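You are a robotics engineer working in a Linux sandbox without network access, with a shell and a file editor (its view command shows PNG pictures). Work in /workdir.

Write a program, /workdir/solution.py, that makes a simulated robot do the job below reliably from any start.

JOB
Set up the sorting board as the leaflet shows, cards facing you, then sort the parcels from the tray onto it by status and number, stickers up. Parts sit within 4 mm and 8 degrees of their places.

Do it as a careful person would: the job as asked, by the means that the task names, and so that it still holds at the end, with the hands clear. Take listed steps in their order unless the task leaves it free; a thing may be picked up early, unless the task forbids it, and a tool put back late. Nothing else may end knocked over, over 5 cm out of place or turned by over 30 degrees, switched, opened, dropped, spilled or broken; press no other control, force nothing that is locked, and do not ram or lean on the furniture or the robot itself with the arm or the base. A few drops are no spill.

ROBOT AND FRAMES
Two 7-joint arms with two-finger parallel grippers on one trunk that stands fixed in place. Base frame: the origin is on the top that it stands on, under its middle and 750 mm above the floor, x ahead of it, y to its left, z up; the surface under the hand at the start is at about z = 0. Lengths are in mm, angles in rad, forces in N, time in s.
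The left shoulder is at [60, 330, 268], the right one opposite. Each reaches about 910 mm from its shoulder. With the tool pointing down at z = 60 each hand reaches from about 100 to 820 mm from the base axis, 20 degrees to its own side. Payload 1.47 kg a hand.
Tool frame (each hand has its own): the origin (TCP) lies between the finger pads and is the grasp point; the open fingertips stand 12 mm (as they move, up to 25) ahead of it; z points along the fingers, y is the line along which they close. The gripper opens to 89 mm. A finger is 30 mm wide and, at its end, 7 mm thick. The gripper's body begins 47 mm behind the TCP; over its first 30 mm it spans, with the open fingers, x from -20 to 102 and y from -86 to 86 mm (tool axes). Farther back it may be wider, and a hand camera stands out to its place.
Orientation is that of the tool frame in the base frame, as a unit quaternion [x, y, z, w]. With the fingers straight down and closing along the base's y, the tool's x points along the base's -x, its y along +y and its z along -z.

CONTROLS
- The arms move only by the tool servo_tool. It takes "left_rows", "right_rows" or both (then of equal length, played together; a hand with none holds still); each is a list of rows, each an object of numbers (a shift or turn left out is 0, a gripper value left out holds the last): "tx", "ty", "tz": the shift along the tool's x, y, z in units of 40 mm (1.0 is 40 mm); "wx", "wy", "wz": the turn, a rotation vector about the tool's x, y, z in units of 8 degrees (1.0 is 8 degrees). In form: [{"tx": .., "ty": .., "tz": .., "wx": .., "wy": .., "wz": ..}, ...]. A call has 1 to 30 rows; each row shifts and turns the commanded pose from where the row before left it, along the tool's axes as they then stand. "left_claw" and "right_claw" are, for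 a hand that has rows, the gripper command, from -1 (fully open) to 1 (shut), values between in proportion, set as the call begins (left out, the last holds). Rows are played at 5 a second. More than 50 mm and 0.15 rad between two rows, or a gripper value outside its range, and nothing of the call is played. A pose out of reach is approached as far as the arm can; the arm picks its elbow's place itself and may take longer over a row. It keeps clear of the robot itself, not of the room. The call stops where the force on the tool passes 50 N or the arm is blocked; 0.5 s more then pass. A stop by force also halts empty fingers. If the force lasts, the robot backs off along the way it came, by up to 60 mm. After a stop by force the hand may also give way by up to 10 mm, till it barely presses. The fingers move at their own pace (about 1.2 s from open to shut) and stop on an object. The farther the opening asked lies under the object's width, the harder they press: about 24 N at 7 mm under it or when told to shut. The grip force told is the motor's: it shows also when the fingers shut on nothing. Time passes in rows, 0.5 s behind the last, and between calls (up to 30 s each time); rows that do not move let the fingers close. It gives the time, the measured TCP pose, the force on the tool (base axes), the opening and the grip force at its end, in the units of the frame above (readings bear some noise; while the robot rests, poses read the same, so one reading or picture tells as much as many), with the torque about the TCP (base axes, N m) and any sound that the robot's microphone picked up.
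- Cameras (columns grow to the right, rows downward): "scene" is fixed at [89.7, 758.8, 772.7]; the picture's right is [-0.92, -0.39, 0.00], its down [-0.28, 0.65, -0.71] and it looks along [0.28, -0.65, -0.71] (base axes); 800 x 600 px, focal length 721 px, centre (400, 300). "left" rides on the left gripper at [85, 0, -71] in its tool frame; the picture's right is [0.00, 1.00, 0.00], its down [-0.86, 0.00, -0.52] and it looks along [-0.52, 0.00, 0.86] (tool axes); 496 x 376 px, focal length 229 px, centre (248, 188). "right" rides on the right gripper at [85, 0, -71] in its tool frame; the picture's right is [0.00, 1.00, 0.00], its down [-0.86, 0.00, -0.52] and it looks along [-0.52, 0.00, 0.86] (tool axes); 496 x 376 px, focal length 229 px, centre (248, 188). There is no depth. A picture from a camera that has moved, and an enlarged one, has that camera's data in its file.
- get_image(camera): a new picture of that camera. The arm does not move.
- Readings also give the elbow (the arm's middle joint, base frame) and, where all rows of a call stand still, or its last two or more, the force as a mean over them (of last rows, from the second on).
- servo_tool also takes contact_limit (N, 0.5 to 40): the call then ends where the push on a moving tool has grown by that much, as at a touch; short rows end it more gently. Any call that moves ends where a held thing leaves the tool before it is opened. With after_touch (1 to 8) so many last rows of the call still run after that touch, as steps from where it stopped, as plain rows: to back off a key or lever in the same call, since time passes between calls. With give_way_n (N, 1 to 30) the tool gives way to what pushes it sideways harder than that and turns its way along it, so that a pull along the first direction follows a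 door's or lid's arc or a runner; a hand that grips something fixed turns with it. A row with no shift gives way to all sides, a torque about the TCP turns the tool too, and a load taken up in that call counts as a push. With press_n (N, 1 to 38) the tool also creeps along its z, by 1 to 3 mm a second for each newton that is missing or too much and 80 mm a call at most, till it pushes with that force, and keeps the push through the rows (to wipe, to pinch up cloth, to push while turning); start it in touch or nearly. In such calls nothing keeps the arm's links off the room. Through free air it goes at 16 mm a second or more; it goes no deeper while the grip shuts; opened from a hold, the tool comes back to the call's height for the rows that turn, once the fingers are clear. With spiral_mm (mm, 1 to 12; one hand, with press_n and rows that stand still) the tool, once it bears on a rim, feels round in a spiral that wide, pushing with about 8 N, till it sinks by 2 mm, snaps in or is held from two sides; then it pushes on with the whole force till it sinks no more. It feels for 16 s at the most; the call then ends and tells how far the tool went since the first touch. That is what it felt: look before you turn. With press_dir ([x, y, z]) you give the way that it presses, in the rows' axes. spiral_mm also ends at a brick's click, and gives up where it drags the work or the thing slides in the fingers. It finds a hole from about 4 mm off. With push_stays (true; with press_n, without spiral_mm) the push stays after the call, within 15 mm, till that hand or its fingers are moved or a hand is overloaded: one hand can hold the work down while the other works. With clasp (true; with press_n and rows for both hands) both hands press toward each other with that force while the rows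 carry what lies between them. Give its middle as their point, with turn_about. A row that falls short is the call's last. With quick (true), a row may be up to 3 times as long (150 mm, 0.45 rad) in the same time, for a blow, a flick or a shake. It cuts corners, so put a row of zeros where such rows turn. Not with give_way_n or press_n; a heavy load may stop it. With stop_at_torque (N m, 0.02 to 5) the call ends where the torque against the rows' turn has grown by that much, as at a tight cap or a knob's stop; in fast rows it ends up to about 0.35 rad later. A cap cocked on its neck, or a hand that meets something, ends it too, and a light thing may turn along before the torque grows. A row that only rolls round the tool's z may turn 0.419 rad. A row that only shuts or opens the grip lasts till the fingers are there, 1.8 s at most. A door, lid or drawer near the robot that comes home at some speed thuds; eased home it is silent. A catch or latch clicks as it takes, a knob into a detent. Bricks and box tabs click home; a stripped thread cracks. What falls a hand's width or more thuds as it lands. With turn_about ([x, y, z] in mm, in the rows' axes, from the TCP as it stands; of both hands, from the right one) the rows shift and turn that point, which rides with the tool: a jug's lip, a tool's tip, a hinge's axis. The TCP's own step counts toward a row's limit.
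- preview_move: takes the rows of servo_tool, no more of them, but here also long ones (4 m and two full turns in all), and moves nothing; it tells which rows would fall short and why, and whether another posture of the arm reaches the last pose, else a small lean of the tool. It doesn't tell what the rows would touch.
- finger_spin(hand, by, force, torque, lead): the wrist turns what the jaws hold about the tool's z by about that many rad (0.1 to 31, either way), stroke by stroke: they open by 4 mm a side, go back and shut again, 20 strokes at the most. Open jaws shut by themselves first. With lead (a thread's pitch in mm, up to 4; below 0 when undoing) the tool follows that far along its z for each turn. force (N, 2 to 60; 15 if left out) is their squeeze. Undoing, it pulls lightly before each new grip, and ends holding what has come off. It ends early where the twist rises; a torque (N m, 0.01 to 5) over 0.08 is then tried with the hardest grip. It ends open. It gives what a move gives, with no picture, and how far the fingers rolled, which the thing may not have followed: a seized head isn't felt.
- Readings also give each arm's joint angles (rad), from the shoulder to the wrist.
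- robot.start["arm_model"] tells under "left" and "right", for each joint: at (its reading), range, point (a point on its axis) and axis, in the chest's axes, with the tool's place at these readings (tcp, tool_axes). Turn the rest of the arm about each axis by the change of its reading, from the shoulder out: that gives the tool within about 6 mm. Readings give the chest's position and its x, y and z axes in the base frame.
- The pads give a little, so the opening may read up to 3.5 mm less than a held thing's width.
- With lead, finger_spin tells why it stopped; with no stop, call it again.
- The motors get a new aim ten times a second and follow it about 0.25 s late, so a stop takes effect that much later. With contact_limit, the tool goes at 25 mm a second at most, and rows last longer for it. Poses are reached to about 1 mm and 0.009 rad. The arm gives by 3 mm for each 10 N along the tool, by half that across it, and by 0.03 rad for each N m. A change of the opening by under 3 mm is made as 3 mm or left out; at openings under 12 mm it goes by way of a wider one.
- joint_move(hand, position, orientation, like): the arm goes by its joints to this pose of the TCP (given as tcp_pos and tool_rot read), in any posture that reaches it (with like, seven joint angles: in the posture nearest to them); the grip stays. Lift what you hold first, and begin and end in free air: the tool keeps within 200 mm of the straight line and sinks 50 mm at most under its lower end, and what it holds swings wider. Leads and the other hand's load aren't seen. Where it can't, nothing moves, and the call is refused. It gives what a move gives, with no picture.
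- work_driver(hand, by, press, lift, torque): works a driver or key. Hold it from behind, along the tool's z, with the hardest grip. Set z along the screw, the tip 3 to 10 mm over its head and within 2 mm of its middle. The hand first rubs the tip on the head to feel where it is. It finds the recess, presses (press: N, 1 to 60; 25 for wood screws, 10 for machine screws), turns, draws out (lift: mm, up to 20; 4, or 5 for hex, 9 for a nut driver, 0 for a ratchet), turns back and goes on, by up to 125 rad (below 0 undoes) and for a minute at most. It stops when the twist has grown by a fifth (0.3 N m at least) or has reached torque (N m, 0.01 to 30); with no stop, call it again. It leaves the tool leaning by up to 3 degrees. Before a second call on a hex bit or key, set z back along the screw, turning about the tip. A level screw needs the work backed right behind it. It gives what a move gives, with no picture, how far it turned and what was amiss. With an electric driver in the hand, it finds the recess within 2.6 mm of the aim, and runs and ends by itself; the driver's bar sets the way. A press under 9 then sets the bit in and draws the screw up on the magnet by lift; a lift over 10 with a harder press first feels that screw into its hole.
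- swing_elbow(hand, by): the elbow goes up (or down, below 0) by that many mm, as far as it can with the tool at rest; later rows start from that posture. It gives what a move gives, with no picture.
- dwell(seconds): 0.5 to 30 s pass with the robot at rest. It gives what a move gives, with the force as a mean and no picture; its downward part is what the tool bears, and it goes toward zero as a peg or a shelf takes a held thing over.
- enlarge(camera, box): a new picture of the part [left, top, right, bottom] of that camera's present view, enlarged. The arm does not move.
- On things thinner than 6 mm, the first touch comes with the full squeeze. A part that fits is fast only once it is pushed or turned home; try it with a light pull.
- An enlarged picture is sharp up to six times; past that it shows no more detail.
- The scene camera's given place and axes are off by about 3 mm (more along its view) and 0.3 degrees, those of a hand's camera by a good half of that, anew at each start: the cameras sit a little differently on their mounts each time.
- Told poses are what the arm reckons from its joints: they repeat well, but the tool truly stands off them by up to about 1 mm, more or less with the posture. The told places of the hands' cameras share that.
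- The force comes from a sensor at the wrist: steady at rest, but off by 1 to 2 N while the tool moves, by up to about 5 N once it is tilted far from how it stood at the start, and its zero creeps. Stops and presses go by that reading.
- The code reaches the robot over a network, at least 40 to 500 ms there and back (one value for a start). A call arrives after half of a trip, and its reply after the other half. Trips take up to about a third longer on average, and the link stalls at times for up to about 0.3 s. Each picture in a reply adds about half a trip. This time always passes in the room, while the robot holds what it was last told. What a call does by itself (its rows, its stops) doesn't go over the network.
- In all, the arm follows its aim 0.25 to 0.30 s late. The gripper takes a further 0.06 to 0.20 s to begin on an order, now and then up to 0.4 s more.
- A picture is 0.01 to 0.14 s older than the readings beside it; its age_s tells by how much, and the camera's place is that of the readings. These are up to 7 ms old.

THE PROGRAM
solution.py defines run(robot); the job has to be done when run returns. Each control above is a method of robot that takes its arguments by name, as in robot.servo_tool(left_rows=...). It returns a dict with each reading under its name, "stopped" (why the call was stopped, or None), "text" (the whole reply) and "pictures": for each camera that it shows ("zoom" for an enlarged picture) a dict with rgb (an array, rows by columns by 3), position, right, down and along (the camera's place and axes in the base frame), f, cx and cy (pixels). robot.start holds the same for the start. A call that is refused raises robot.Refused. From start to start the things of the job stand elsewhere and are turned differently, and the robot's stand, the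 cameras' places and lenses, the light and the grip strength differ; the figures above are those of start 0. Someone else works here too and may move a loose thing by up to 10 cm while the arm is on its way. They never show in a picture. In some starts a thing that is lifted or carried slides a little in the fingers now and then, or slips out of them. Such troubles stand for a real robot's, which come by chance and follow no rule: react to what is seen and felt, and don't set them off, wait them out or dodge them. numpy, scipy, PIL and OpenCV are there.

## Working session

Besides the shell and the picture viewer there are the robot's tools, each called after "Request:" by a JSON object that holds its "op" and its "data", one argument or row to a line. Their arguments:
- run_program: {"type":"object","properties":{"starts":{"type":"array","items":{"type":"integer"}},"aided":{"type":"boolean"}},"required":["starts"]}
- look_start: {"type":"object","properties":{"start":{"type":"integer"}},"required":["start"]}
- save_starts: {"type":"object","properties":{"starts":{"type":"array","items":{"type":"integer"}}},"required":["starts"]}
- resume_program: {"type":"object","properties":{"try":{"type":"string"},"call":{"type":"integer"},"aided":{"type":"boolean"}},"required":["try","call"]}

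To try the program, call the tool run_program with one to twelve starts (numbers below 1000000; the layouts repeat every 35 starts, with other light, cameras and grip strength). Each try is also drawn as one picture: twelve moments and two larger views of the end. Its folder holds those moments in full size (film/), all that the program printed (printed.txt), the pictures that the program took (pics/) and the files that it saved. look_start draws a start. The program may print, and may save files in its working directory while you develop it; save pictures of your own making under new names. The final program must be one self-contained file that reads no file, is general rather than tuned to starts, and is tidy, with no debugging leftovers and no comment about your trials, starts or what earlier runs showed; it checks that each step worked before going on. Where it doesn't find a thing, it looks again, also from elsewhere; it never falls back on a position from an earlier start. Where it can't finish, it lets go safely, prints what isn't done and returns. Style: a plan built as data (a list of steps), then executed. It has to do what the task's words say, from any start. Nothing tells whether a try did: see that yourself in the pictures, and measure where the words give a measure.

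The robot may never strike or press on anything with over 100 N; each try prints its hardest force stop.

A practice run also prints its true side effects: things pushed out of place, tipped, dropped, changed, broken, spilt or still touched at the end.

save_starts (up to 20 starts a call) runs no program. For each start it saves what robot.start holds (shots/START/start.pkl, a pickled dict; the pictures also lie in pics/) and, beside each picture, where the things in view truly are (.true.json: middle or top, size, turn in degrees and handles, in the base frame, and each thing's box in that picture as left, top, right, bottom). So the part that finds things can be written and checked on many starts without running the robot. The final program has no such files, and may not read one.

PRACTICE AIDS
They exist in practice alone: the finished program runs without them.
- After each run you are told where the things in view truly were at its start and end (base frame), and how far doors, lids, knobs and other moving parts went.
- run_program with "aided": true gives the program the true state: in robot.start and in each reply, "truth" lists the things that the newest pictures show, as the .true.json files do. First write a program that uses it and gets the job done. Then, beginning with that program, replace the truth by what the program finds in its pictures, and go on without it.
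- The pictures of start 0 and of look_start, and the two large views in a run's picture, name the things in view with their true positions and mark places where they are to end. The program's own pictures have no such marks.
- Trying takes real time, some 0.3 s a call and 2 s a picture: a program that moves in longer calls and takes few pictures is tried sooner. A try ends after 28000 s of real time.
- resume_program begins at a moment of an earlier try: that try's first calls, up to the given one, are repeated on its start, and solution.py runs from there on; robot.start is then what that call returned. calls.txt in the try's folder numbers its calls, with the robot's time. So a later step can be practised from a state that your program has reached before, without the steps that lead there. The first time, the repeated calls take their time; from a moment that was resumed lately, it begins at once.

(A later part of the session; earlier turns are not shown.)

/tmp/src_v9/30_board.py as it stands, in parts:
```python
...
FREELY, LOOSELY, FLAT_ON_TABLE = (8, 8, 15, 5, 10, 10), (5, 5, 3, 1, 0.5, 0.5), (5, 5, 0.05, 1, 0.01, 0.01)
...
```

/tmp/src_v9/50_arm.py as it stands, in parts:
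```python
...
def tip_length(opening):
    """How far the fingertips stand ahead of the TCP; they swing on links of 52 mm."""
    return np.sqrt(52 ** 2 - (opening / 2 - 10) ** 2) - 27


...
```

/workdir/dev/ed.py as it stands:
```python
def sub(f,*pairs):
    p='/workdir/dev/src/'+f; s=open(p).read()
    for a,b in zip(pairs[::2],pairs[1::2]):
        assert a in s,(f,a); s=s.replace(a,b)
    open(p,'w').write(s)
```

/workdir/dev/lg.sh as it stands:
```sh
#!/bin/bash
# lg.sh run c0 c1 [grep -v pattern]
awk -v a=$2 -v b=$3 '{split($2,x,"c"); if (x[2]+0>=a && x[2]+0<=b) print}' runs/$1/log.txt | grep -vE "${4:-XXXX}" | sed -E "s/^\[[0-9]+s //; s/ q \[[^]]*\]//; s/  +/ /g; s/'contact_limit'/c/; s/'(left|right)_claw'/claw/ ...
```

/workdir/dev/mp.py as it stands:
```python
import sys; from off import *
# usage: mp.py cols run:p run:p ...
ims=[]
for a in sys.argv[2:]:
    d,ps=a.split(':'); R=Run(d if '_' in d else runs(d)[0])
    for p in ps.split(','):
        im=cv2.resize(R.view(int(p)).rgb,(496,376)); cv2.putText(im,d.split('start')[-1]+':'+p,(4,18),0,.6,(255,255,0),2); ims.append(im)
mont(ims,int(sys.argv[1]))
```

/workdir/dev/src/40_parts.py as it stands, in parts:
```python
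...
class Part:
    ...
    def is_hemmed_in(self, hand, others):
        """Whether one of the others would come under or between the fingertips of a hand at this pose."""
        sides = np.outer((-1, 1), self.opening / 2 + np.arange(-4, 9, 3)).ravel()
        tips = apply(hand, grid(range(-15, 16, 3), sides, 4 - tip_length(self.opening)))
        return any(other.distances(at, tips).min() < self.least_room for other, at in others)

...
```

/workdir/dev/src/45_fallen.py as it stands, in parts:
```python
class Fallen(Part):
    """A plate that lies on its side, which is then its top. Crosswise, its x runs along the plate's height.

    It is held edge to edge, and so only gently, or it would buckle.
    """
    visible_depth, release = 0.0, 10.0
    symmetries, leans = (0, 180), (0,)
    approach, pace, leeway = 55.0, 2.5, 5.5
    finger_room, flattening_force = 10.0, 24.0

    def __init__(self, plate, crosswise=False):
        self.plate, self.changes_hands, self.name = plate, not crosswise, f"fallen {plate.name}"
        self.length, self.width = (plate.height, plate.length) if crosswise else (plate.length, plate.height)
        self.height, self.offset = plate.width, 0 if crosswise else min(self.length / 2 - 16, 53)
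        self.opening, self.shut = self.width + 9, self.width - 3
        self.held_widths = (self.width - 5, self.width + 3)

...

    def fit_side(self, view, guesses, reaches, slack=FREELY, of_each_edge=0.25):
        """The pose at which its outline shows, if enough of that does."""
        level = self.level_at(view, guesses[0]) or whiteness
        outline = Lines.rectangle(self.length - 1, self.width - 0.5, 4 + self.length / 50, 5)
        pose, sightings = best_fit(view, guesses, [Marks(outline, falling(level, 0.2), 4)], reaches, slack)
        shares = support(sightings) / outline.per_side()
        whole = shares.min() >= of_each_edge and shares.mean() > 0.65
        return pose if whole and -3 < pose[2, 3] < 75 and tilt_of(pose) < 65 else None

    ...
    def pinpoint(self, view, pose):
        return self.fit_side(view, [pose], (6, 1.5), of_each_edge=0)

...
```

View /workdir/dev/a.png

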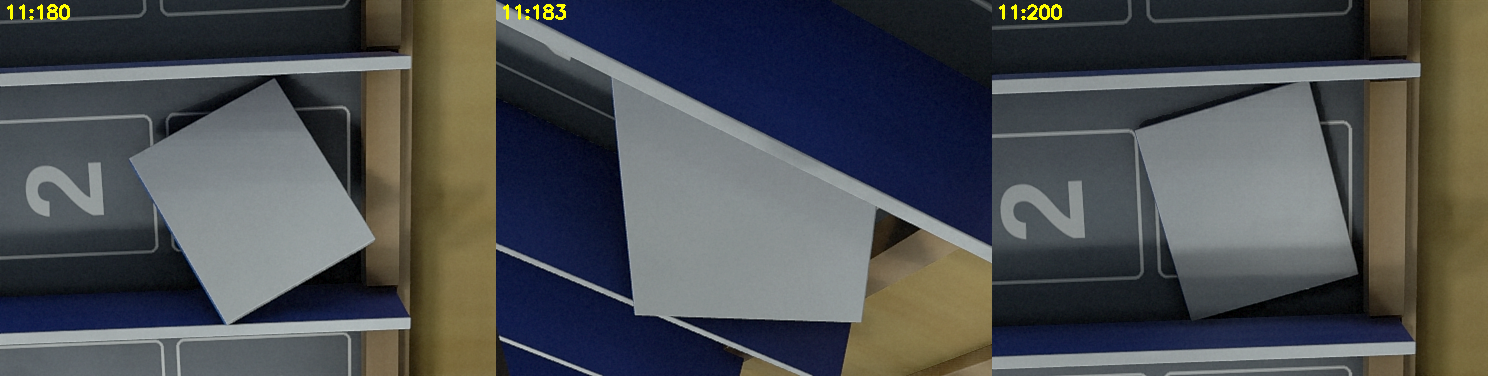

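```bash
cd /workdir; W=150 dev/lg.sh 048_start15 385 413 "TRUTH (small|short|sort)| fit" | grep -E "TRUTH|\{|bfit|pick" | cut -c1-150; W=150 dev/lg.sh 048_start15 441 462 "TRUTH (small|short|sort)| fit" | grep -E "TRUTH|\{|pick" | cut -c1-150; cd dev; python3 mp.py 3 048_start15:151,154,174 048_start19:70,72,74
```

```text
c385 p145] . s r 9 {c: 6} <505.3 -382.1 70.1 91.5 -0.1 0.1> F [ 0.4 -0.4 -0.3] w 23.80 0
c386 p145] . s r 1 {claw: 1} <505.3 -382 70.3 91.5 0.3 -0.2> F [ 0.5 -0.3 -0.4] w 4.30 27
c386 p145] TRUTH lane card 505 -384 43 -89 0 80 5 70
c386 p145] pick green card <504.5 -382.7 77.8 91.5 0 0> <0 0 -7 0 0 0> -> <505.3 -382.7 77.8 91.4 0 0>
c387 p145] TRUTH lane card 505 -384 140 -89 0 80 5 70
c388 p145] TRUTH lane card 502 -365 140 -88 0 80 5 70
c389 p145] . s r 4 {claw: 0.68} <493.7 -309.1 167 91 0.3 -0.3> F [ 0.3 -0.8 -0.6] w 13.90 0
c389 p145] TRUTH lane card 541 -355 15 -89 112 80 5 70
c390 p145] . s r 1 {claw: -1} <493.5 -309 166.7 91 0.3 -0.3> F [ 0.3 -0.7 -0.4] w 88.80 0
c394 p147] bfit <369.9 -92.6 0 0.2 0 0> -> <369.2 -92.4 0.1 0.2 0 0> [53 44 54 57] [57 48 85 88]
c399 p151] bfit <541.6 -353.9 25 91.5 0 0> -> <538 -347.7 78 -178.9 -41.7 0> [11 11 3 13] [11 11 3 13]
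c399 p151] bfit <541.6 -353.9 25 91.5 0 0> -> <542.8 -353.3 22.1 91.2 1.2 23.1> [11 10 13 13] [11 10 13 13]
c405 p154] bfit <542.8 -353.3 22.1 91.2 1.2 23.1> -> <542.9 -354.7 18.1 91.2 0 21.7> [11 11 13 13] [11 11 13 13]
c406 p154] . s r 1 {claw: -0.78} <570.3 -374.9 86.1 -89 -1 -22.8> F [ 1.2 -0.3 0.4] w 78.90 0
c408 p154] . s r 24 {c: 6} <550.2 -378.4 30.4 -88.4 -0.2 -20.9> F [ 0.5 -0.4 2.1] w 79.20 0 stopped in row 24 TOUCH
c410 p154] . s r 1 {claw: -0.51} <551.7 -377.6 33.1 -88.5 -0.2 -20.9> F [2. 0.3 2.5] w 67.30 0
c410 p154] TRUTH lane card 545 -355 24 -89 90 80 5 70
c411 p154] . s r 1 {claw: -0.74} <550.9 -378.2 32.6 -88.5 -0.2 -20.9> F [ 1.4 -0.4 0.2] w 77.20 0
c411 p154] TRUTH lane card 543 -355 15 -89 111 80 5 70
c413 p154] . s r 1 {claw: -1} <551.1 -378.6 134.8 -88.5 -0.2 -20.9> F [ 1.1 -0.5 0.2] w 88.80 0
c441 p165] . s r 18 {'press_n': 28} <562.3 -367 30.3 -89.3 -0.8 2.4> F [ 8.1 -6.8 26.5] w 25.10 6
c441 p165] TRUTH lane card 543 -356 15 -89 111 80 5 70
c442 p165] . s r 1 {claw: 0.21} <563.5 -367.4 33.6 -89.4 -0.7 2.5> F [ 1.7 -1. 1.5] w 35.60 0
c442 p165] TRUTH lane card 538 -356 16 -89 113 80 5 70
c443 p165] TRUTH lane card 466 -471 43 -88 0 80 5 70
c443 p165] TRUTH lane card 527 -350 18 -88 117 80 5 70
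c444 p165] . s r 1 {claw: -1} <551.6 -361.6 110.6 -88.9 -0.5 0.2> F [ 0.2 -0.6 -0.4] w 88.80 0
c460 p174] . s r 1 {claw: -1} <560.6 -347.2 84 2.1 28.7 -0.3> F [ 0.7 -0.5 1.1] w 88.80 0
c462 p174] . s r 23 {c: 6} <540.3 -349 41.4 2.2 26.8 0.3> F [ 1.6 -1.1 1.4] w 88.80 0 stopped in row 18 TOUCH
```

View /workdir/dev/a.png

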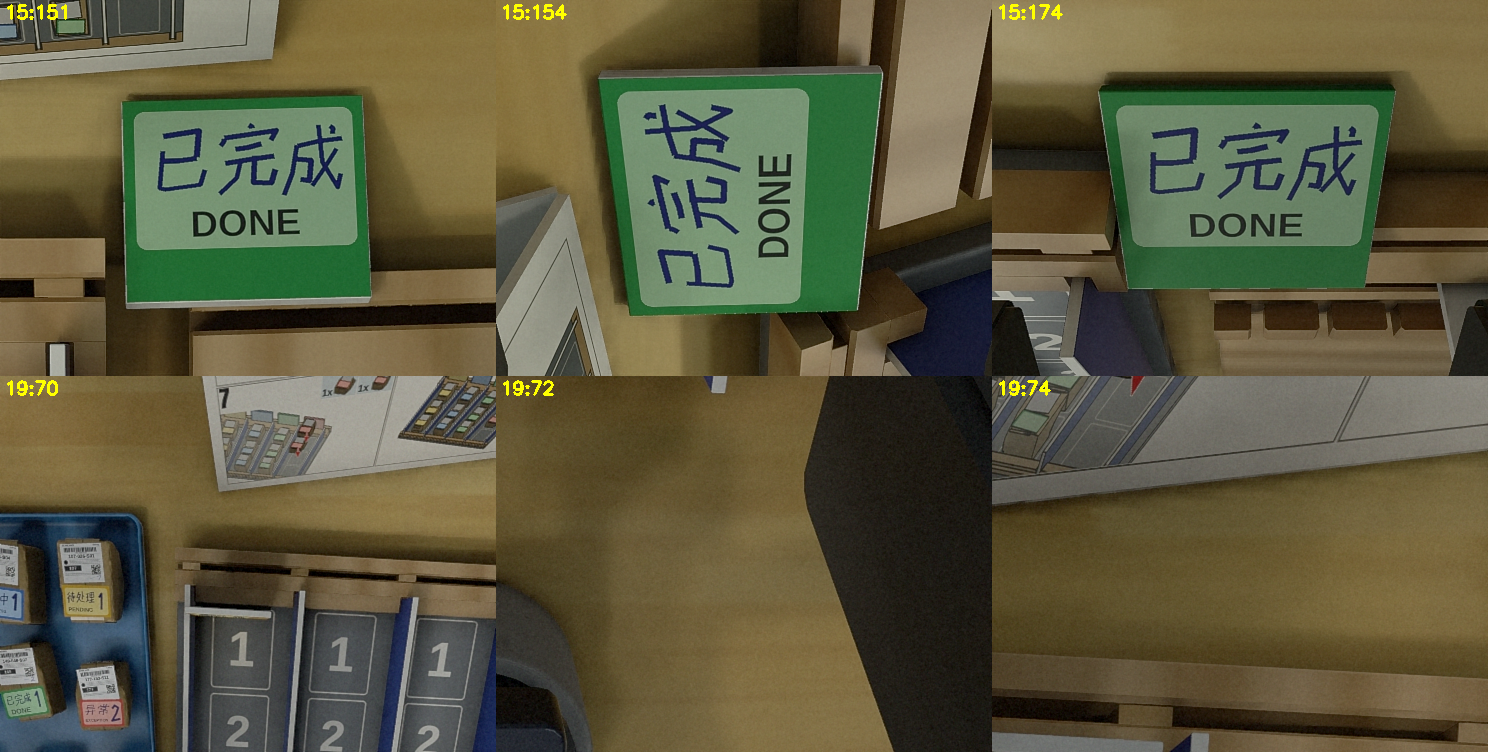

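```bash
cd /workdir/dev; python3 - <<'E'
from ed import sub
sub('40_parts.py','sides, 4 - tip_length(self.opening)))','sides, 8 - tip_length(self.opening)))')
sub('45_fallen.py','finger_room, flattening_force = 10.0, 24.0','least_room, finger_room, flattening_force = -1.0, 10.0, 24.0',
'''    def fit_side(self, view, guesses, reaches, slack=FREELY, of_each_edge=0.25):''','''    def fit_side(self, view, guesses, reaches, slack=FREELY, of_each_edge=0.25, of_all=0.65):''',
'shares.mean() > 0.65\n','shares.mean() > of_all\n','(6, 1.5), of_each_edge=0)','(6, 1.5), of_each_edge=0, of_all=0.5)')
E
echo "SEED=11; KINDS=(Divider,Card,Parcel)" > k.py; cd ..; dev/mk.sh dev/trace.py dev/drop.py dev/k.py
```

```text
1724 solution.py
```

Request:
{"op": "run_program", "data": {
  "starts": [0,3,5,6,10,12,14,16,18,21,27,33],
  "aided": true
}}

```text
start 0: the program ran to its end; ended at 730 s after 417 calls; force stops 0; side effects: none; picture: runs/053_start0/film.png
truly, at the start (base frame, mm): sorting board middle [324.0, -96.0, 16.0], turned -91.0 degrees; short divider middle [330.0, -378.0, 31.0], turned -88.0 degrees; short divider middle [332.0, -412.0, 31.0], turned -88.0 degrees; short divider middle [333.0, -446.0, 31.0], turned -88.0 degrees; short divider middle [335.0, -480.0, 31.0], turned -88.0 degrees; short divider middle [336.0, -514.0, 31.0], turned -88.0 degrees; lane card middle [540.0, -481.0, 43.0], turned -88.0 degrees; lane card middle [498.0, -395.0, 43.0], turned -88.0 degrees; lane card middle [536.0, -393.0, 43.0], turned -88.0 degrees; lane card middle [502.0, -483.0, 43.0], turned -88.0 degrees; small parcel middle [461.0, 193.0, 25.0], turned -91.0 degrees; small parcel middle [249.0, 349.0, 22.0], turned -86.0 degrees; small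 parcel middle [249.0, 193.0, 28.0], turned -91.0 degrees; small parcel middle [461.0, 271.0, 25.0], turned -94.0 degrees; small parcel middle [461.0, 427.0, 21.0], turned -93.0 degrees; small parcel middle [355.0, 349.0, 27.0], turned -88.0 degrees
truly, at the end (base frame, mm): sorting board middle [324.0, -96.0, 16.0], turned -91.0 degrees; short divider middle [316.0, 104.0, 37.0], turned -92.0 degrees; short divider middle [314.0, 4.0, 37.0], turned -92.0 degrees; short divider middle [312.0, -96.0, 37.0], turned -92.0 degrees; short divider middle [309.0, -197.0, 37.0], turned -91.0 degrees; short divider middle [307.0, -296.0, 37.0], turned -92.0 degrees; lane card middle [536.0, -214.0, 3.0], turned -97.0 degrees; lane card middle [498.0, -396.0, 43.0], turned -88.0 degrees; lane card middle [536.0, -395.0, 43.0], turned -88.0 degrees; lane card middle [502.0, -484.0, 43.0], turned -88.0 degrees; small parcel middle [461.0, 193.0, 25.0], turned -91.0 degrees; small parcel middle [249.0, 349.0, 22.0], turned -86.0 degrees; small parcel middle [249.0, 193.0, 28.0], turned -91.0 degrees; small parcel middle [461.0, 271.0, 25.0], turned -94.0 degrees; small parcel middle [461.0, 427.0, 21.0], turned -93.0 degrees; small parcel middle [355.0, 349.0, 27.0], turned -88.0 degrees

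start 3: the program ran to its end; ended at 1610 s after 1028 calls; force stops 0; side effects: none; picture: runs/053_start3/film.png
truly, at the start (base frame, mm): sorting board middle [317.0, 1.0, 16.0], turned -89.0 degrees; short divider middle [337.0, -264.0, 31.0], turned -88.0 degrees; short divider middle [339.0, -298.0, 31.0], turned -88.0 degrees; short divider middle [340.0, -332.0, 31.0], turned -88.0 degrees; short divider middle [342.0, -365.0, 31.0], turned -88.0 degrees; short divider middle [343.0, -399.0, 31.0], turned -88.0 degrees; lane card middle [547.0, -367.0, 43.0], turned -88.0 degrees; lane card middle [505.0, -281.0, 43.0], turned -88.0 degrees; lane card middle [543.0, -279.0, 43.0], turned -88.0 degrees; lane card middle [509.0, -368.0, 43.0], turned -88.0 degrees; small parcel middle [461.0, 293.0, 25.0], turned -91.0 degrees; small parcel middle [249.0, 449.0, 22.0], turned -86.0 degrees; small parcel middle [249.0, 293.0, 28.0], turned -91.0 degrees; small parcel middle [461.0, 371.0, 25.0], turned -94.0 degrees; small parcel middle [461.0, 527.0, 21.0], turned -93.0 degrees; small parcel middle [355.0, 449.0, 27.0], turned -88.0 degrees
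truly, at the end (base frame, mm): sorting board middle [317.0, 1.0, 16.0], turned -89.0 degrees; short divider middle [300.0, 200.0, 37.0], turned -89.0 degrees; short divider middle [303.0, 101.0, 37.0], turned -89.0 degrees; short divider middle [304.0, 1.0, 37.0], turned -89.0 degrees; short divider middle [307.0, -99.0, 37.0], turned -89.0 degrees; short divider middle [308.0, -199.0, 37.0], turned -89.0 degrees; lane card middle [547.0, -367.0, 43.0], turned -88.0 degrees; lane card middle [505.0, -280.0, 43.0], turned -88.0 degrees; lane card middle [543.0, -279.0, 43.0], turned -88.0 degrees; lane card middle [509.0, -368.0, 43.0], turned -88.0 degrees; small parcel middle [387.0, 153.0, 35.0], turned -88.0 degrees; small parcel middle [302.0, 151.0, 32.0], turned -89.0 degrees; small parcel middle [219.0, 148.0, 38.0], turned -89.0 degrees; small parcel middle [390.0, 51.0, 35.0], turned -89.0 degrees; small parcel middle [305.0, 51.0, 31.0], turned -89.0 degrees; small parcel middle [221.0, 48.0, 37.0], turned -89.0 degrees

start 5: the program ran to its end; ended at 1742 s after 1140 calls; force stops 0; side effects: none; picture: runs/053_start5/film.png
truly, at the start (base frame, mm): sorting board middle [370.0, 7.0, 16.0], turned -86.0 degrees; short divider middle [329.0, -267.0, 31.0], turned -93.0 degrees; short divider middle [328.0, -301.0, 31.0], turned -93.0 degrees; short divider middle [326.0, -335.0, 31.0], turned -93.0 degrees; short divider middle [324.0, -369.0, 31.0], turned -93.0 degrees; short divider middle [322.0, -403.0, 31.0], turned -93.0 degrees; lane card middle [528.0, -389.0, 43.0], turned -93.0 degrees; lane card middle [495.0, -299.0, 43.0], turned -93.0 degrees; lane card middle [533.0, -301.0, 43.0], turned -93.0 degrees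; lane card middle [490.0, -387.0, 43.0], turned -93.0 degrees; small parcel middle [461.0, 293.0, 25.0], turned -91.0 degrees; small parcel middle [249.0, 449.0, 22.0], turned -86.0 degrees; small parcel middle [249.0, 293.0, 28.0], turned -91.0 degrees; small parcel middle [461.0, 371.0, 25.0], turned -94.0 degrees; small parcel middle [461.0, 527.0, 21.0], turned -93.0 degrees; small parcel middle [355.0, 449.0, 27.0], turned -88.0 degrees
truly, at the end (base frame, mm): sorting board middle [370.0, 7.0, 16.0], turned -86.0 degrees; short divider middle [352.0, 108.0, 37.0], turned -87.0 degrees; short divider middle [357.0, 6.0, 37.0], turned -87.0 degrees; short divider middle [365.0, -93.0, 37.0], turned -87.0 degrees; short divider middle [371.0, -193.0, 37.0], turned -87.0 degrees; lane card middle [528.0, -389.0, 43.0], turned -93.0 degrees; lane card middle [495.0, -299.0, 43.0], turned -93.0 degrees; lane card middle [533.0, -301.0, 43.0], turned -93.0 degrees; lane card middle [490.0, -387.0, 43.0], turned -93.0 degrees; small parcel middle [440.0, 62.0, 35.0], turned -86.0 degrees; small parcel middle [356.0, 56.0, 31.0], turned -86.0 degrees; small parcel middle [272.0, 51.0, 37.0], turned -86.0 degrees; small parcel middle [447.0, -36.0, 34.0], turned -85.0 degrees; small parcel middle [362.0, -43.0, 30.0], turned -87.0 degrees; small parcel middle [278.0, -49.0, 36.0], turned -87.0 degrees; small parcel middle [452.0, -138.0, 33.0], turned -87.0 degrees

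start 6: the program ran to its end; ended at 536 s after 371 calls; force stops 0; side effects: none; picture: runs/053_start6/film.png
truly, at the start (base frame, mm): sorting board middle [310.0, 28.0, 16.0], turned 1.0 degrees; short divider middle [329.0, -276.0, 31.0], turned -85.0 degrees; short divider middle [332.0, -310.0, 31.0], turned -85.0 degrees; short divider middle [334.0, -344.0, 31.0], turned -85.0 degrees; short divider middle [337.0, -377.0, 31.0], turned -85.0 degrees; short divider middle [340.0, -411.0, 31.0], turned -85.0 degrees; lane card middle [542.0, -371.0, 43.0], turned -85.0 degrees; lane card middle [497.0, -287.0, 43.0], turned -85.0 degrees; lane card middle [535.0, -284.0, 43.0], turned -85.0 degrees; lane card middle [504.0, -374.0, 43.0], turned -85.0 degrees; small parcel middle [461.0, 293.0, 25.0], turned -91.0 degrees; small parcel middle [249.0, 449.0, 22.0], turned -86.0 degrees; small parcel middle [249.0, 293.0, 28.0], turned -91.0 degrees; small parcel middle [656.0, 406.0, 21.0], turned -22.0 degrees; small parcel middle [461.0, 527.0, 21.0], turned -93.0 degrees; small parcel middle [355.0, 449.0, 27.0], turned -88.0 degrees
truly, at the end (base frame, mm): sorting board middle [310.0, 28.0, 16.0], turned 1.0 degrees; short divider middle [110.0, 13.0, 37.0], turned 1.0 degrees; short divider middle [209.0, 15.0, 37.0], turned 0.0 degrees; short divider middle [311.0, 16.0, 37.0], turned 1.0 degrees; short divider middle [410.0, 17.0, 37.0], turned 1.0 degrees; short divider middle [510.0, 17.0, 37.0], turned 1.0 degrees; lane card middle [514.0, -357.0, 54.0], turned -86.0 degrees; lane card middle [494.0, -287.0, 43.0], turned -85.0 degrees; lane card middle [535.0, -284.0, 43.0], turned -85.0 degrees; lane card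 middle [501.0, -375.0, 43.0], turned -85.0 degrees; small parcel middle [461.0, 293.0, 25.0], turned -91.0 degrees; small parcel middle [249.0, 449.0, 22.0], turned -86.0 degrees; small parcel middle [249.0, 293.0, 28.0], turned -91.0 degrees; small parcel middle [656.0, 406.0, 21.0], turned -22.0 degrees; small parcel middle [461.0, 527.0, 21.0], turned -93.0 degrees; small parcel middle [355.0, 449.0, 27.0], turned -88.0 degrees

start 10: the program ran to its end; ended at 1092 s after 643 calls; force stops 1, the hardest at 50 N; side effects: none; picture: runs/053_start10/film.png
truly, at the start (base frame, mm): sorting board middle [349.0, 52.0, 16.0], turned -90.0 degrees; short divider middle [337.0, -218.0, 31.0], turned -92.0 degrees; short divider middle [336.0, -252.0, 31.0], turned -92.0 degrees; short divider middle [334.0, -286.0, 31.0], turned -92.0 degrees; short divider middle [333.0, -320.0, 31.0], turned -92.0 degrees; short divider middle [332.0, -354.0, 31.0], turned -92.0 degrees; lane card middle [537.0, -338.0, 43.0], turned -92.0 degrees; lane card middle [503.0, -249.0, 43.0], turned -92.0 degrees; lane card middle [541.0, -250.0, 43.0], turned -92.0 degrees; lane card middle [499.0, -337.0, 43.0], turned -92.0 degrees; small parcel middle [461.0, 343.0, 25.0], turned -91.0 degrees; small parcel middle [249.0, 499.0, 22.0], turned -86.0 degrees; small parcel middle [249.0, 343.0, 28.0], turned -91.0 degrees; small parcel middle [461.0, 421.0, 25.0], turned -94.0 degrees; small parcel middle [461.0, 577.0, 21.0], turned -93.0 degrees; small parcel middle [355.0, 499.0, 27.0], turned -88.0 degrees
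truly, at the end (base frame, mm): sorting board middle [349.0, 52.0, 16.0], turned -90.0 degrees; short divider middle [336.0, 251.0, 37.0], turned 90.0 degrees; short divider middle [336.0, 152.0, 37.0], turned -90.0 degrees; short divider middle [337.0, 51.0, 37.0], turned -90.0 degrees; short divider middle [362.0, -209.0, 3.0], turned -180.0 degrees; short divider middle [340.0, -395.0, 31.0], turned -89.0 degrees; lane card middle [544.0, -364.0, 43.0], turned -88.0 degrees; small parcel middle [461.0, 343.0, 25.0], turned -91.0 degrees; small parcel middle [249.0, 499.0, 22.0], turned -86.0 degrees; small parcel middle [249.0, 343.0, 28.0], turned -91.0 degrees; small parcel middle [461.0, 421.0, 25.0], turned -94.0 degrees; small parcel middle [461.0, 577.0, 21.0], turned -93.0 degrees; small parcel middle [355.0, 499.0, 27.0], turned -88.0 degrees; small parcel middle [355.0, 421.0, 24.0], turned -91.0 degrees; small parcel middle [355.0, 577.0, 20.0], turned -93.0 degrees; small parcel middle [249.0, 421.0, 26.0], turned -86.0 degrees

start 12: the program ran to its end; ended at 545 s after 339 calls; force stops 0; side effects: none; picture: runs/053_start12/film.png
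truly, at the start (base frame, mm): sorting board middle [371.0, 2.0, 16.0], turned -91.0 degrees; short divider middle [315.0, -279.0, 31.0], turned -89.0 degrees; short divider middle [316.0, -313.0, 31.0], turned -89.0 degrees; short divider middle [316.0, -347.0, 31.0], turned -89.0 degrees; short divider middle [317.0, -381.0, 31.0], turned -89.0 degrees; short divider middle [317.0, -415.0, 31.0], turned -89.0 degrees; lane card middle [522.0, -388.0, 43.0], turned -89.0 degrees; lane card middle [482.0, -300.0, 43.0], turned -89.0 degrees; lane card middle [520.0, -300.0, 43.0], turned -89.0 degrees; lane card middle [484.0, -388.0, 43.0], turned -89.0 degrees; small parcel middle [461.0, 293.0, 25.0], turned -91.0 degrees; small parcel middle [249.0, 449.0, 22.0], turned -86.0 degrees; small parcel middle [249.0, 293.0, 28.0], turned -91.0 degrees; small parcel middle [476.0, 374.0, 25.0], turned -80.0 degrees; small parcel middle [461.0, 527.0, 21.0], turned -93.0 degrees; small parcel middle [355.0, 449.0, 27.0], turned -88.0 degrees
truly, at the end (base frame, mm): sorting board middle [371.0, 2.0, 16.0], turned -91.0 degrees; short divider middle [361.0, 202.0, 37.0], turned -91.0 degrees; short divider middle [361.0, 102.0, 37.0], turned -91.0 degrees; short divider middle [360.0, 2.0, 37.0], turned -91.0 degrees; short divider middle [357.0, -98.0, 37.0], turned 89.0 degrees; short divider middle [355.0, -198.0, 37.0], turned -91.0 degrees; lane card middle [522.0, -388.0, 43.0], turned -89.0 degrees; lane card middle [482.0, -301.0, 43.0], turned -89.0 degrees; lane card middle [520.0, -300.0, 43.0], turned -89.0 degrees; lane card middle [484.0, -389.0, 43.0], turned -89.0 degrees; small parcel middle [461.0, 293.0, 25.0], turned -91.0 degrees; small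 parcel middle [249.0, 449.0, 22.0], turned -86.0 degrees; small parcel middle [249.0, 293.0, 28.0], turned -91.0 degrees; small parcel middle [476.0, 374.0, 25.0], turned -80.0 degrees; small parcel middle [461.0, 527.0, 21.0], turned -93.0 degrees; small parcel middle [355.0, 449.0, 27.0], turned -88.0 degrees

start 14: the program ran to its end; ended at 951 s after 632 calls; force stops 0; side effects: none; picture: runs/053_start14/film.png
truly, at the start (base frame, mm): sorting board middle [326.0, -186.0, 16.0], turned -91.0 degrees; short divider middle [282.0, -456.0, 31.0], turned -91.0 degrees; short divider middle [281.0, -490.0, 31.0], turned -91.0 degrees; short divider middle [281.0, -524.0, 31.0], turned -91.0 degrees; short divider middle [280.0, -558.0, 31.0], turned -91.0 degrees; short divider middle [280.0, -592.0, 31.0], turned -91.0 degrees; lane card middle [485.0, -570.0, 43.0], turned -91.0 degrees; lane card middle [448.0, -482.0, 43.0], turned -91.0 degrees; lane card middle [486.0, -482.0, 43.0], turned -91.0 degrees; lane card middle [447.0, -570.0, 43.0], turned -91.0 degrees; small parcel middle [461.0, 93.0, 25.0], turned -91.0 degrees; small parcel middle [249.0, 249.0, 22.0], turned -86.0 degrees; small parcel middle [249.0, 93.0, 28.0], turned -91.0 degrees; small parcel middle [564.0, 221.0, 21.0], turned -151.0 degrees; small parcel middle [461.0, 327.0, 21.0], turned -93.0 degrees; small parcel middle [355.0, 249.0, 27.0], turned -88.0 degrees
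truly, at the end (base frame, mm): sorting board middle [326.0, -186.0, 16.0], turned -91.0 degrees; short divider middle [316.0, 14.0, 37.0], turned -91.0 degrees; short divider middle [315.0, -87.0, 37.0], turned -91.0 degrees; short divider middle [314.0, -186.0, 37.0], turned -91.0 degrees; short divider middle [311.0, -286.0, 37.0], turned -91.0 degrees; short divider middle [309.0, -386.0, 37.0], turned -91.0 degrees; lane card middle [474.0, -39.0, 49.0], turned -91.0 degrees; lane card middle [472.0, -139.0, 49.0], turned -91.0 degrees; lane card middle [470.0, -239.0, 49.0], turned -91.0 degrees; lane card middle [467.0, -340.0, 49.0], turned -91.0 degrees; small parcel middle [461.0, 93.0, 25.0], turned -91.0 degrees; small parcel middle [249.0, 249.0, 22.0], turned -86.0 degrees; small parcel middle [249.0, 93.0, 28.0], turned -91.0 degrees; small parcel middle [564.0, 221.0, 21.0], turned -151.0 degrees; small parcel middle [461.0, 327.0, 21.0], turned -93.0 degrees; small parcel middle [355.0, 249.0, 27.0], turned -88.0 degrees

start 16: the program ran to its end; ended at 1464 s after 1153 calls; force stops 0; side effects: none; picture: runs/053_start16/film.png
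truly, at the start (base frame, mm): sorting board middle [350.0, 5.0, 16.0], turned -90.0 degrees; short divider middle [338.0, -260.0, 31.0], turned -88.0 degrees; short divider middle [339.0, -294.0, 31.0], turned -88.0 degrees; short divider middle [340.0, -328.0, 31.0], turned -88.0 degrees; short divider middle [341.0, -362.0, 31.0], turned -88.0 degrees; short divider middle [342.0, -396.0, 31.0], turned -88.0 degrees; lane card middle [546.0, -366.0, 43.0], turned -88.0 degrees; lane card middle [506.0, -280.0, 43.0], turned -88.0 degrees; lane card middle [544.0, -278.0, 43.0], turned -88.0 degrees; lane card middle [508.0, -368.0, 43.0], turned -88.0 degrees; small parcel middle [461.0, 293.0, 25.0], turned -91.0 degrees; small parcel middle [249.0, 449.0, 22.0], turned -86.0 degrees; small parcel middle [249.0, 293.0, 28.0], turned -91.0 degrees; small parcel middle [461.0, 371.0, 25.0], turned -94.0 degrees; small parcel middle [461.0, 527.0, 21.0], turned -93.0 degrees; small parcel middle [355.0, 449.0, 27.0], turned -88.0 degrees
truly, at the end (base frame, mm): sorting board middle [350.0, 5.0, 16.0], turned -90.0 degrees; short divider middle [337.0, 205.0, 37.0], turned -90.0 degrees; short divider middle [337.0, 105.0, 37.0], turned -90.0 degrees; short divider middle [337.0, 4.0, 37.0], turned -90.0 degrees; short divider middle [338.0, -96.0, 37.0], turned -90.0 degrees; short divider middle [337.0, -195.0, 37.0], turned -90.0 degrees; lane card middle [546.0, -366.0, 43.0], turned -88.0 degrees; lane card middle [506.0, -279.0, 43.0], turned -88.0 degrees; lane card middle [544.0, -278.0, 43.0], turned -88.0 degrees; lane card middle [508.0, -367.0, 43.0], turned -88.0 degrees; small parcel middle [423.0, 154.0, 35.0], turned -90.0 degrees; small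 parcel middle [338.0, 155.0, 32.0], turned -90.0 degrees; small parcel middle [253.0, 155.0, 38.0], turned -88.0 degrees; small parcel middle [423.0, 54.0, 35.0], turned -90.0 degrees; small parcel middle [339.0, 55.0, 31.0], turned -90.0 degrees; small parcel middle [254.0, 54.0, 37.0], turned -91.0 degrees

start 18: the program ran to its end; ended at 459 s after 390 calls; force stops 0; side effects: none; picture: runs/053_start18/film.png
truly, at the start (base frame, mm): sorting board middle [374.0, -98.0, 16.0], turned -92.0 degrees; short divider middle [287.0, -373.0, 31.0], turned -88.0 degrees; short divider middle [288.0, -407.0, 31.0], turned -88.0 degrees; short divider middle [289.0, -441.0, 31.0], turned -88.0 degrees; short divider middle [290.0, -475.0, 31.0], turned -88.0 degrees; short divider middle [291.0, -509.0, 31.0], turned -88.0 degrees; lane card middle [495.0, -479.0, 43.0], turned -88.0 degrees; lane card middle [455.0, -392.0, 43.0], turned -88.0 degrees; lane card middle [493.0, -391.0, 43.0], turned -88.0 degrees; lane card middle [457.0, -480.0, 43.0], turned -88.0 degrees; small parcel middle [461.0, 193.0, 25.0], turned -91.0 degrees; small parcel middle [249.0, 349.0, 22.0], turned -86.0 degrees; small parcel middle [249.0, 193.0, 28.0], turned -91.0 degrees; small parcel middle [461.0, 271.0, 25.0], turned -94.0 degrees; small parcel middle [461.0, 427.0, 21.0], turned -93.0 degrees; small parcel middle [355.0, 349.0, 27.0], turned -88.0 degrees
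truly, at the end (base frame, mm): sorting board middle [374.0, -98.0, 16.0], turned -92.0 degrees; short divider middle [369.0, 100.0, 37.0], turned -92.0 degrees; short divider middle [365.0, 2.0, 37.0], turned -92.0 degrees; short divider middle [360.0, -98.0, 37.0], turned -92.0 degrees; short divider middle [357.0, -198.0, 37.0], turned -93.0 degrees; short divider middle [353.0, -297.0, 37.0], turned -92.0 degrees; lane card middle [495.0, -479.0, 43.0], turned -89.0 degrees; lane card middle [455.0, -392.0, 43.0], turned -89.0 degrees; lane card middle [493.0, -391.0, 43.0], turned -89.0 degrees; lane card middle [457.0, -480.0, 43.0], turned -89.0 degrees; small parcel middle [425.0, 134.0, 35.0], turned -94.0 degrees; small parcel middle [249.0, 349.0, 22.0], turned -86.0 degrees; small parcel middle [249.0, 193.0, 28.0], turned -91.0 degrees; small parcel middle [461.0, 271.0, 25.0], turned -94.0 degrees; small parcel middle [461.0, 427.0, 21.0], turned -93.0 degrees; small parcel middle [355.0, 349.0, 27.0], turned -88.0 degrees

start 21: the program ran to its end; ended at 617 s after 367 calls; force stops 0; side effects: none; picture: runs/053_start21/film.png
truly, at the start (base frame, mm): sorting board middle [355.0, -50.0, 16.0], turned -92.0 degrees; short divider middle [313.0, -319.0, 31.0], turned -89.0 degrees; short divider middle [314.0, -353.0, 31.0], turned -89.0 degrees; short divider middle [314.0, -387.0, 31.0], turned -89.0 degrees; short divider middle [315.0, -421.0, 31.0], turned -89.0 degrees; short divider middle [315.0, -455.0, 31.0], turned -89.0 degrees; lane card middle [520.0, -428.0, 43.0], turned -89.0 degrees; lane card middle [481.0, -341.0, 43.0], turned -89.0 degrees; lane card middle [519.0, -340.0, 43.0], turned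 -89.0 degrees; lane card middle [482.0, -429.0, 43.0], turned -89.0 degrees; small parcel middle [461.0, 243.0, 25.0], turned -91.0 degrees; small parcel middle [249.0, 399.0, 22.0], turned -86.0 degrees; small parcel middle [249.0, 243.0, 28.0], turned -91.0 degrees; small parcel middle [461.0, 321.0, 25.0], turned -94.0 degrees; small parcel middle [461.0, 477.0, 21.0], turned -93.0 degrees; small parcel middle [355.0, 399.0, 27.0], turned -88.0 degrees
truly, at the end (base frame, mm): sorting board middle [355.0, -50.0, 16.0], turned -92.0 degrees; short divider middle [348.0, 151.0, 37.0], turned -92.0 degrees; short divider middle [346.0, 50.0, 37.0], turned -92.0 degrees; short divider middle [343.0, -49.0, 37.0], turned -91.0 degrees; short divider middle [340.0, -150.0, 37.0], turned -91.0 degrees; short divider middle [338.0, -249.0, 37.0], turned -91.0 degrees; lane card middle [520.0, -428.0, 43.0], turned -89.0 degrees; lane card middle [481.0, -341.0, 43.0], turned -89.0 degrees; lane card middle [519.0, -340.0, 43.0], turned -89.0 degrees; lane card middle [482.0, -429.0, 43.0], turned -89.0 degrees; small parcel middle [461.0, 243.0, 25.0], turned -91.0 degrees; small parcel middle [249.0, 399.0, 22.0], turned -86.0 degrees; small parcel middle [249.0, 243.0, 28.0], turned -91.0 degrees; small parcel middle [461.0, 321.0, 25.0], turned -94.0 degrees; small parcel middle [461.0, 477.0, 21.0], turned -93.0 degrees; small parcel middle [355.0, 399.0, 27.0], turned -88.0 degrees

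start 27: the program ran to its end; ended at 786 s after 417 calls; force stops 0; side effects: none; picture: runs/053_start27/film.png
truly, at the start (base frame, mm): sorting board middle [324.0, 55.0, 16.0], turned -91.0 degrees; short divider middle [292.0, -209.0, 31.0], turned -89.0 degrees; short divider middle [292.0, -243.0, 31.0], turned -89.0 degrees; short divider middle [293.0, -277.0, 31.0], turned -89.0 degrees; short divider middle [293.0, -311.0, 31.0], turned -89.0 degrees; short divider middle [294.0, -345.0, 31.0], turned -89.0 degrees; lane card middle [498.0, -317.0, 43.0], turned -89.0 degrees; lane card middle [459.0, -230.0, 43.0], turned -89.0 degrees; lane card middle [497.0, -229.0, 43.0], turned -89.0 degrees; lane card middle [460.0, -318.0, 43.0], turned -89.0 degrees; small parcel middle [411.0, 343.0, 25.0], turned -91.0 degrees; small parcel middle [199.0, 499.0, 22.0], turned -86.0 degrees; small parcel middle [199.0, 343.0, 28.0], turned -91.0 degrees; small parcel middle [411.0, 421.0, 25.0], turned -94.0 degrees; small parcel middle [411.0, 577.0, 21.0], turned -93.0 degrees; small parcel middle [305.0, 499.0, 27.0], turned -88.0 degrees
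truly, at the end (base frame, mm): sorting board middle [324.0, 55.0, 16.0], turned -91.0 degrees; short divider middle [314.0, 256.0, 37.0], turned -91.0 degrees; short divider middle [313.0, 155.0, 37.0], turned 89.0 degrees; short divider middle [311.0, 55.0, 37.0], turned -91.0 degrees; short divider middle [310.0, -45.0, 37.0], turned -91.0 degrees; short divider middle [307.0, -144.0, 37.0], turned -91.0 degrees; lane card middle [499.0, -317.0, 43.0], turned -89.0 degrees; lane card middle [459.0, -230.0, 43.0], turned -89.0 degrees; lane card middle [497.0, -229.0, 43.0], turned -89.0 degrees; lane card middle [461.0, -318.0, 43.0], turned -89.0 degrees; small parcel middle [411.0, 343.0, 25.0], turned -91.0 degrees; small parcel middle [199.0, 499.0, 22.0], turned -86.0 degrees; small parcel middle [199.0, 343.0, 28.0], turned -91.0 degrees; small parcel middle [411.0, 421.0, 25.0], turned -94.0 degrees; small parcel middle [411.0, 577.0, 21.0], turned -93.0 degrees; small parcel middle [305.0, 499.0, 27.0], turned -88.0 degrees

start 33: the program ran to its end; ended at 538 s after 393 calls; force stops 0; side effects: none; picture: runs/053_start33/film.png
truly, at the start (base frame, mm): sorting board middle [353.0, 2.0, 16.0], turned -92.0 degrees; short divider middle [329.0, -278.0, 31.0], turned -86.0 degrees; short divider middle [331.0, -312.0, 31.0], turned -86.0 degrees; short divider middle [334.0, -346.0, 31.0], turned -86.0 degrees; short divider middle [336.0, -380.0, 31.0], turned -86.0 degrees; short divider middle [338.0, -414.0, 31.0], turned -86.0 degrees; lane card middle [541.0, -375.0, 43.0], turned -86.0 degrees; lane card middle [497.0, -290.0, 43.0], turned -86.0 degrees; lane card middle [535.0, -287.0, 43.0], turned -86.0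 degrees; lane card middle [503.0, -378.0, 43.0], turned -86.0 degrees; small parcel middle [461.0, 293.0, 25.0], turned -91.0 degrees; small parcel middle [249.0, 449.0, 22.0], turned -86.0 degrees; small parcel middle [249.0, 293.0, 28.0], turned -91.0 degrees; small parcel middle [461.0, 371.0, 25.0], turned -94.0 degrees; small parcel middle [461.0, 527.0, 21.0], turned -93.0 degrees; small parcel middle [355.0, 449.0, 27.0], turned -88.0 degrees
truly, at the end (base frame, mm): sorting board middle [353.0, 2.0, 16.0], turned -92.0 degrees; short divider middle [348.0, 202.0, 37.0], turned -92.0 degrees; short divider middle [344.0, 102.0, 37.0], turned -92.0 degrees; short divider middle [340.0, 2.0, 37.0], turned -92.0 degrees; short divider middle [336.0, -97.0, 37.0], turned 87.0 degrees; short divider middle [332.0, -197.0, 37.0], turned -92.0 degrees; lane card middle [536.0, -386.0, 43.0], turned -85.0 degrees; lane card middle [491.0, -302.0, 43.0], turned -85.0 degrees; lane card middle [529.0, -299.0, 43.0], turned -85.0 degrees; lane card middle [498.0, -389.0, 43.0], turned -85.0 degrees; small parcel middle [461.0, 293.0, 25.0], turned -91.0 degrees; small parcel middle [249.0, 449.0, 22.0], turned -86.0 degrees; small parcel middle [249.0, 293.0, 28.0], turned -91.0 degrees; small parcel middle [461.0, 371.0, 25.0], turned -94.0 degrees; small parcel middle [461.0, 527.0, 21.0], turned -93.0 degrees; small parcel middle [355.0, 449.0, 27.0], turned -88.0 degrees
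```

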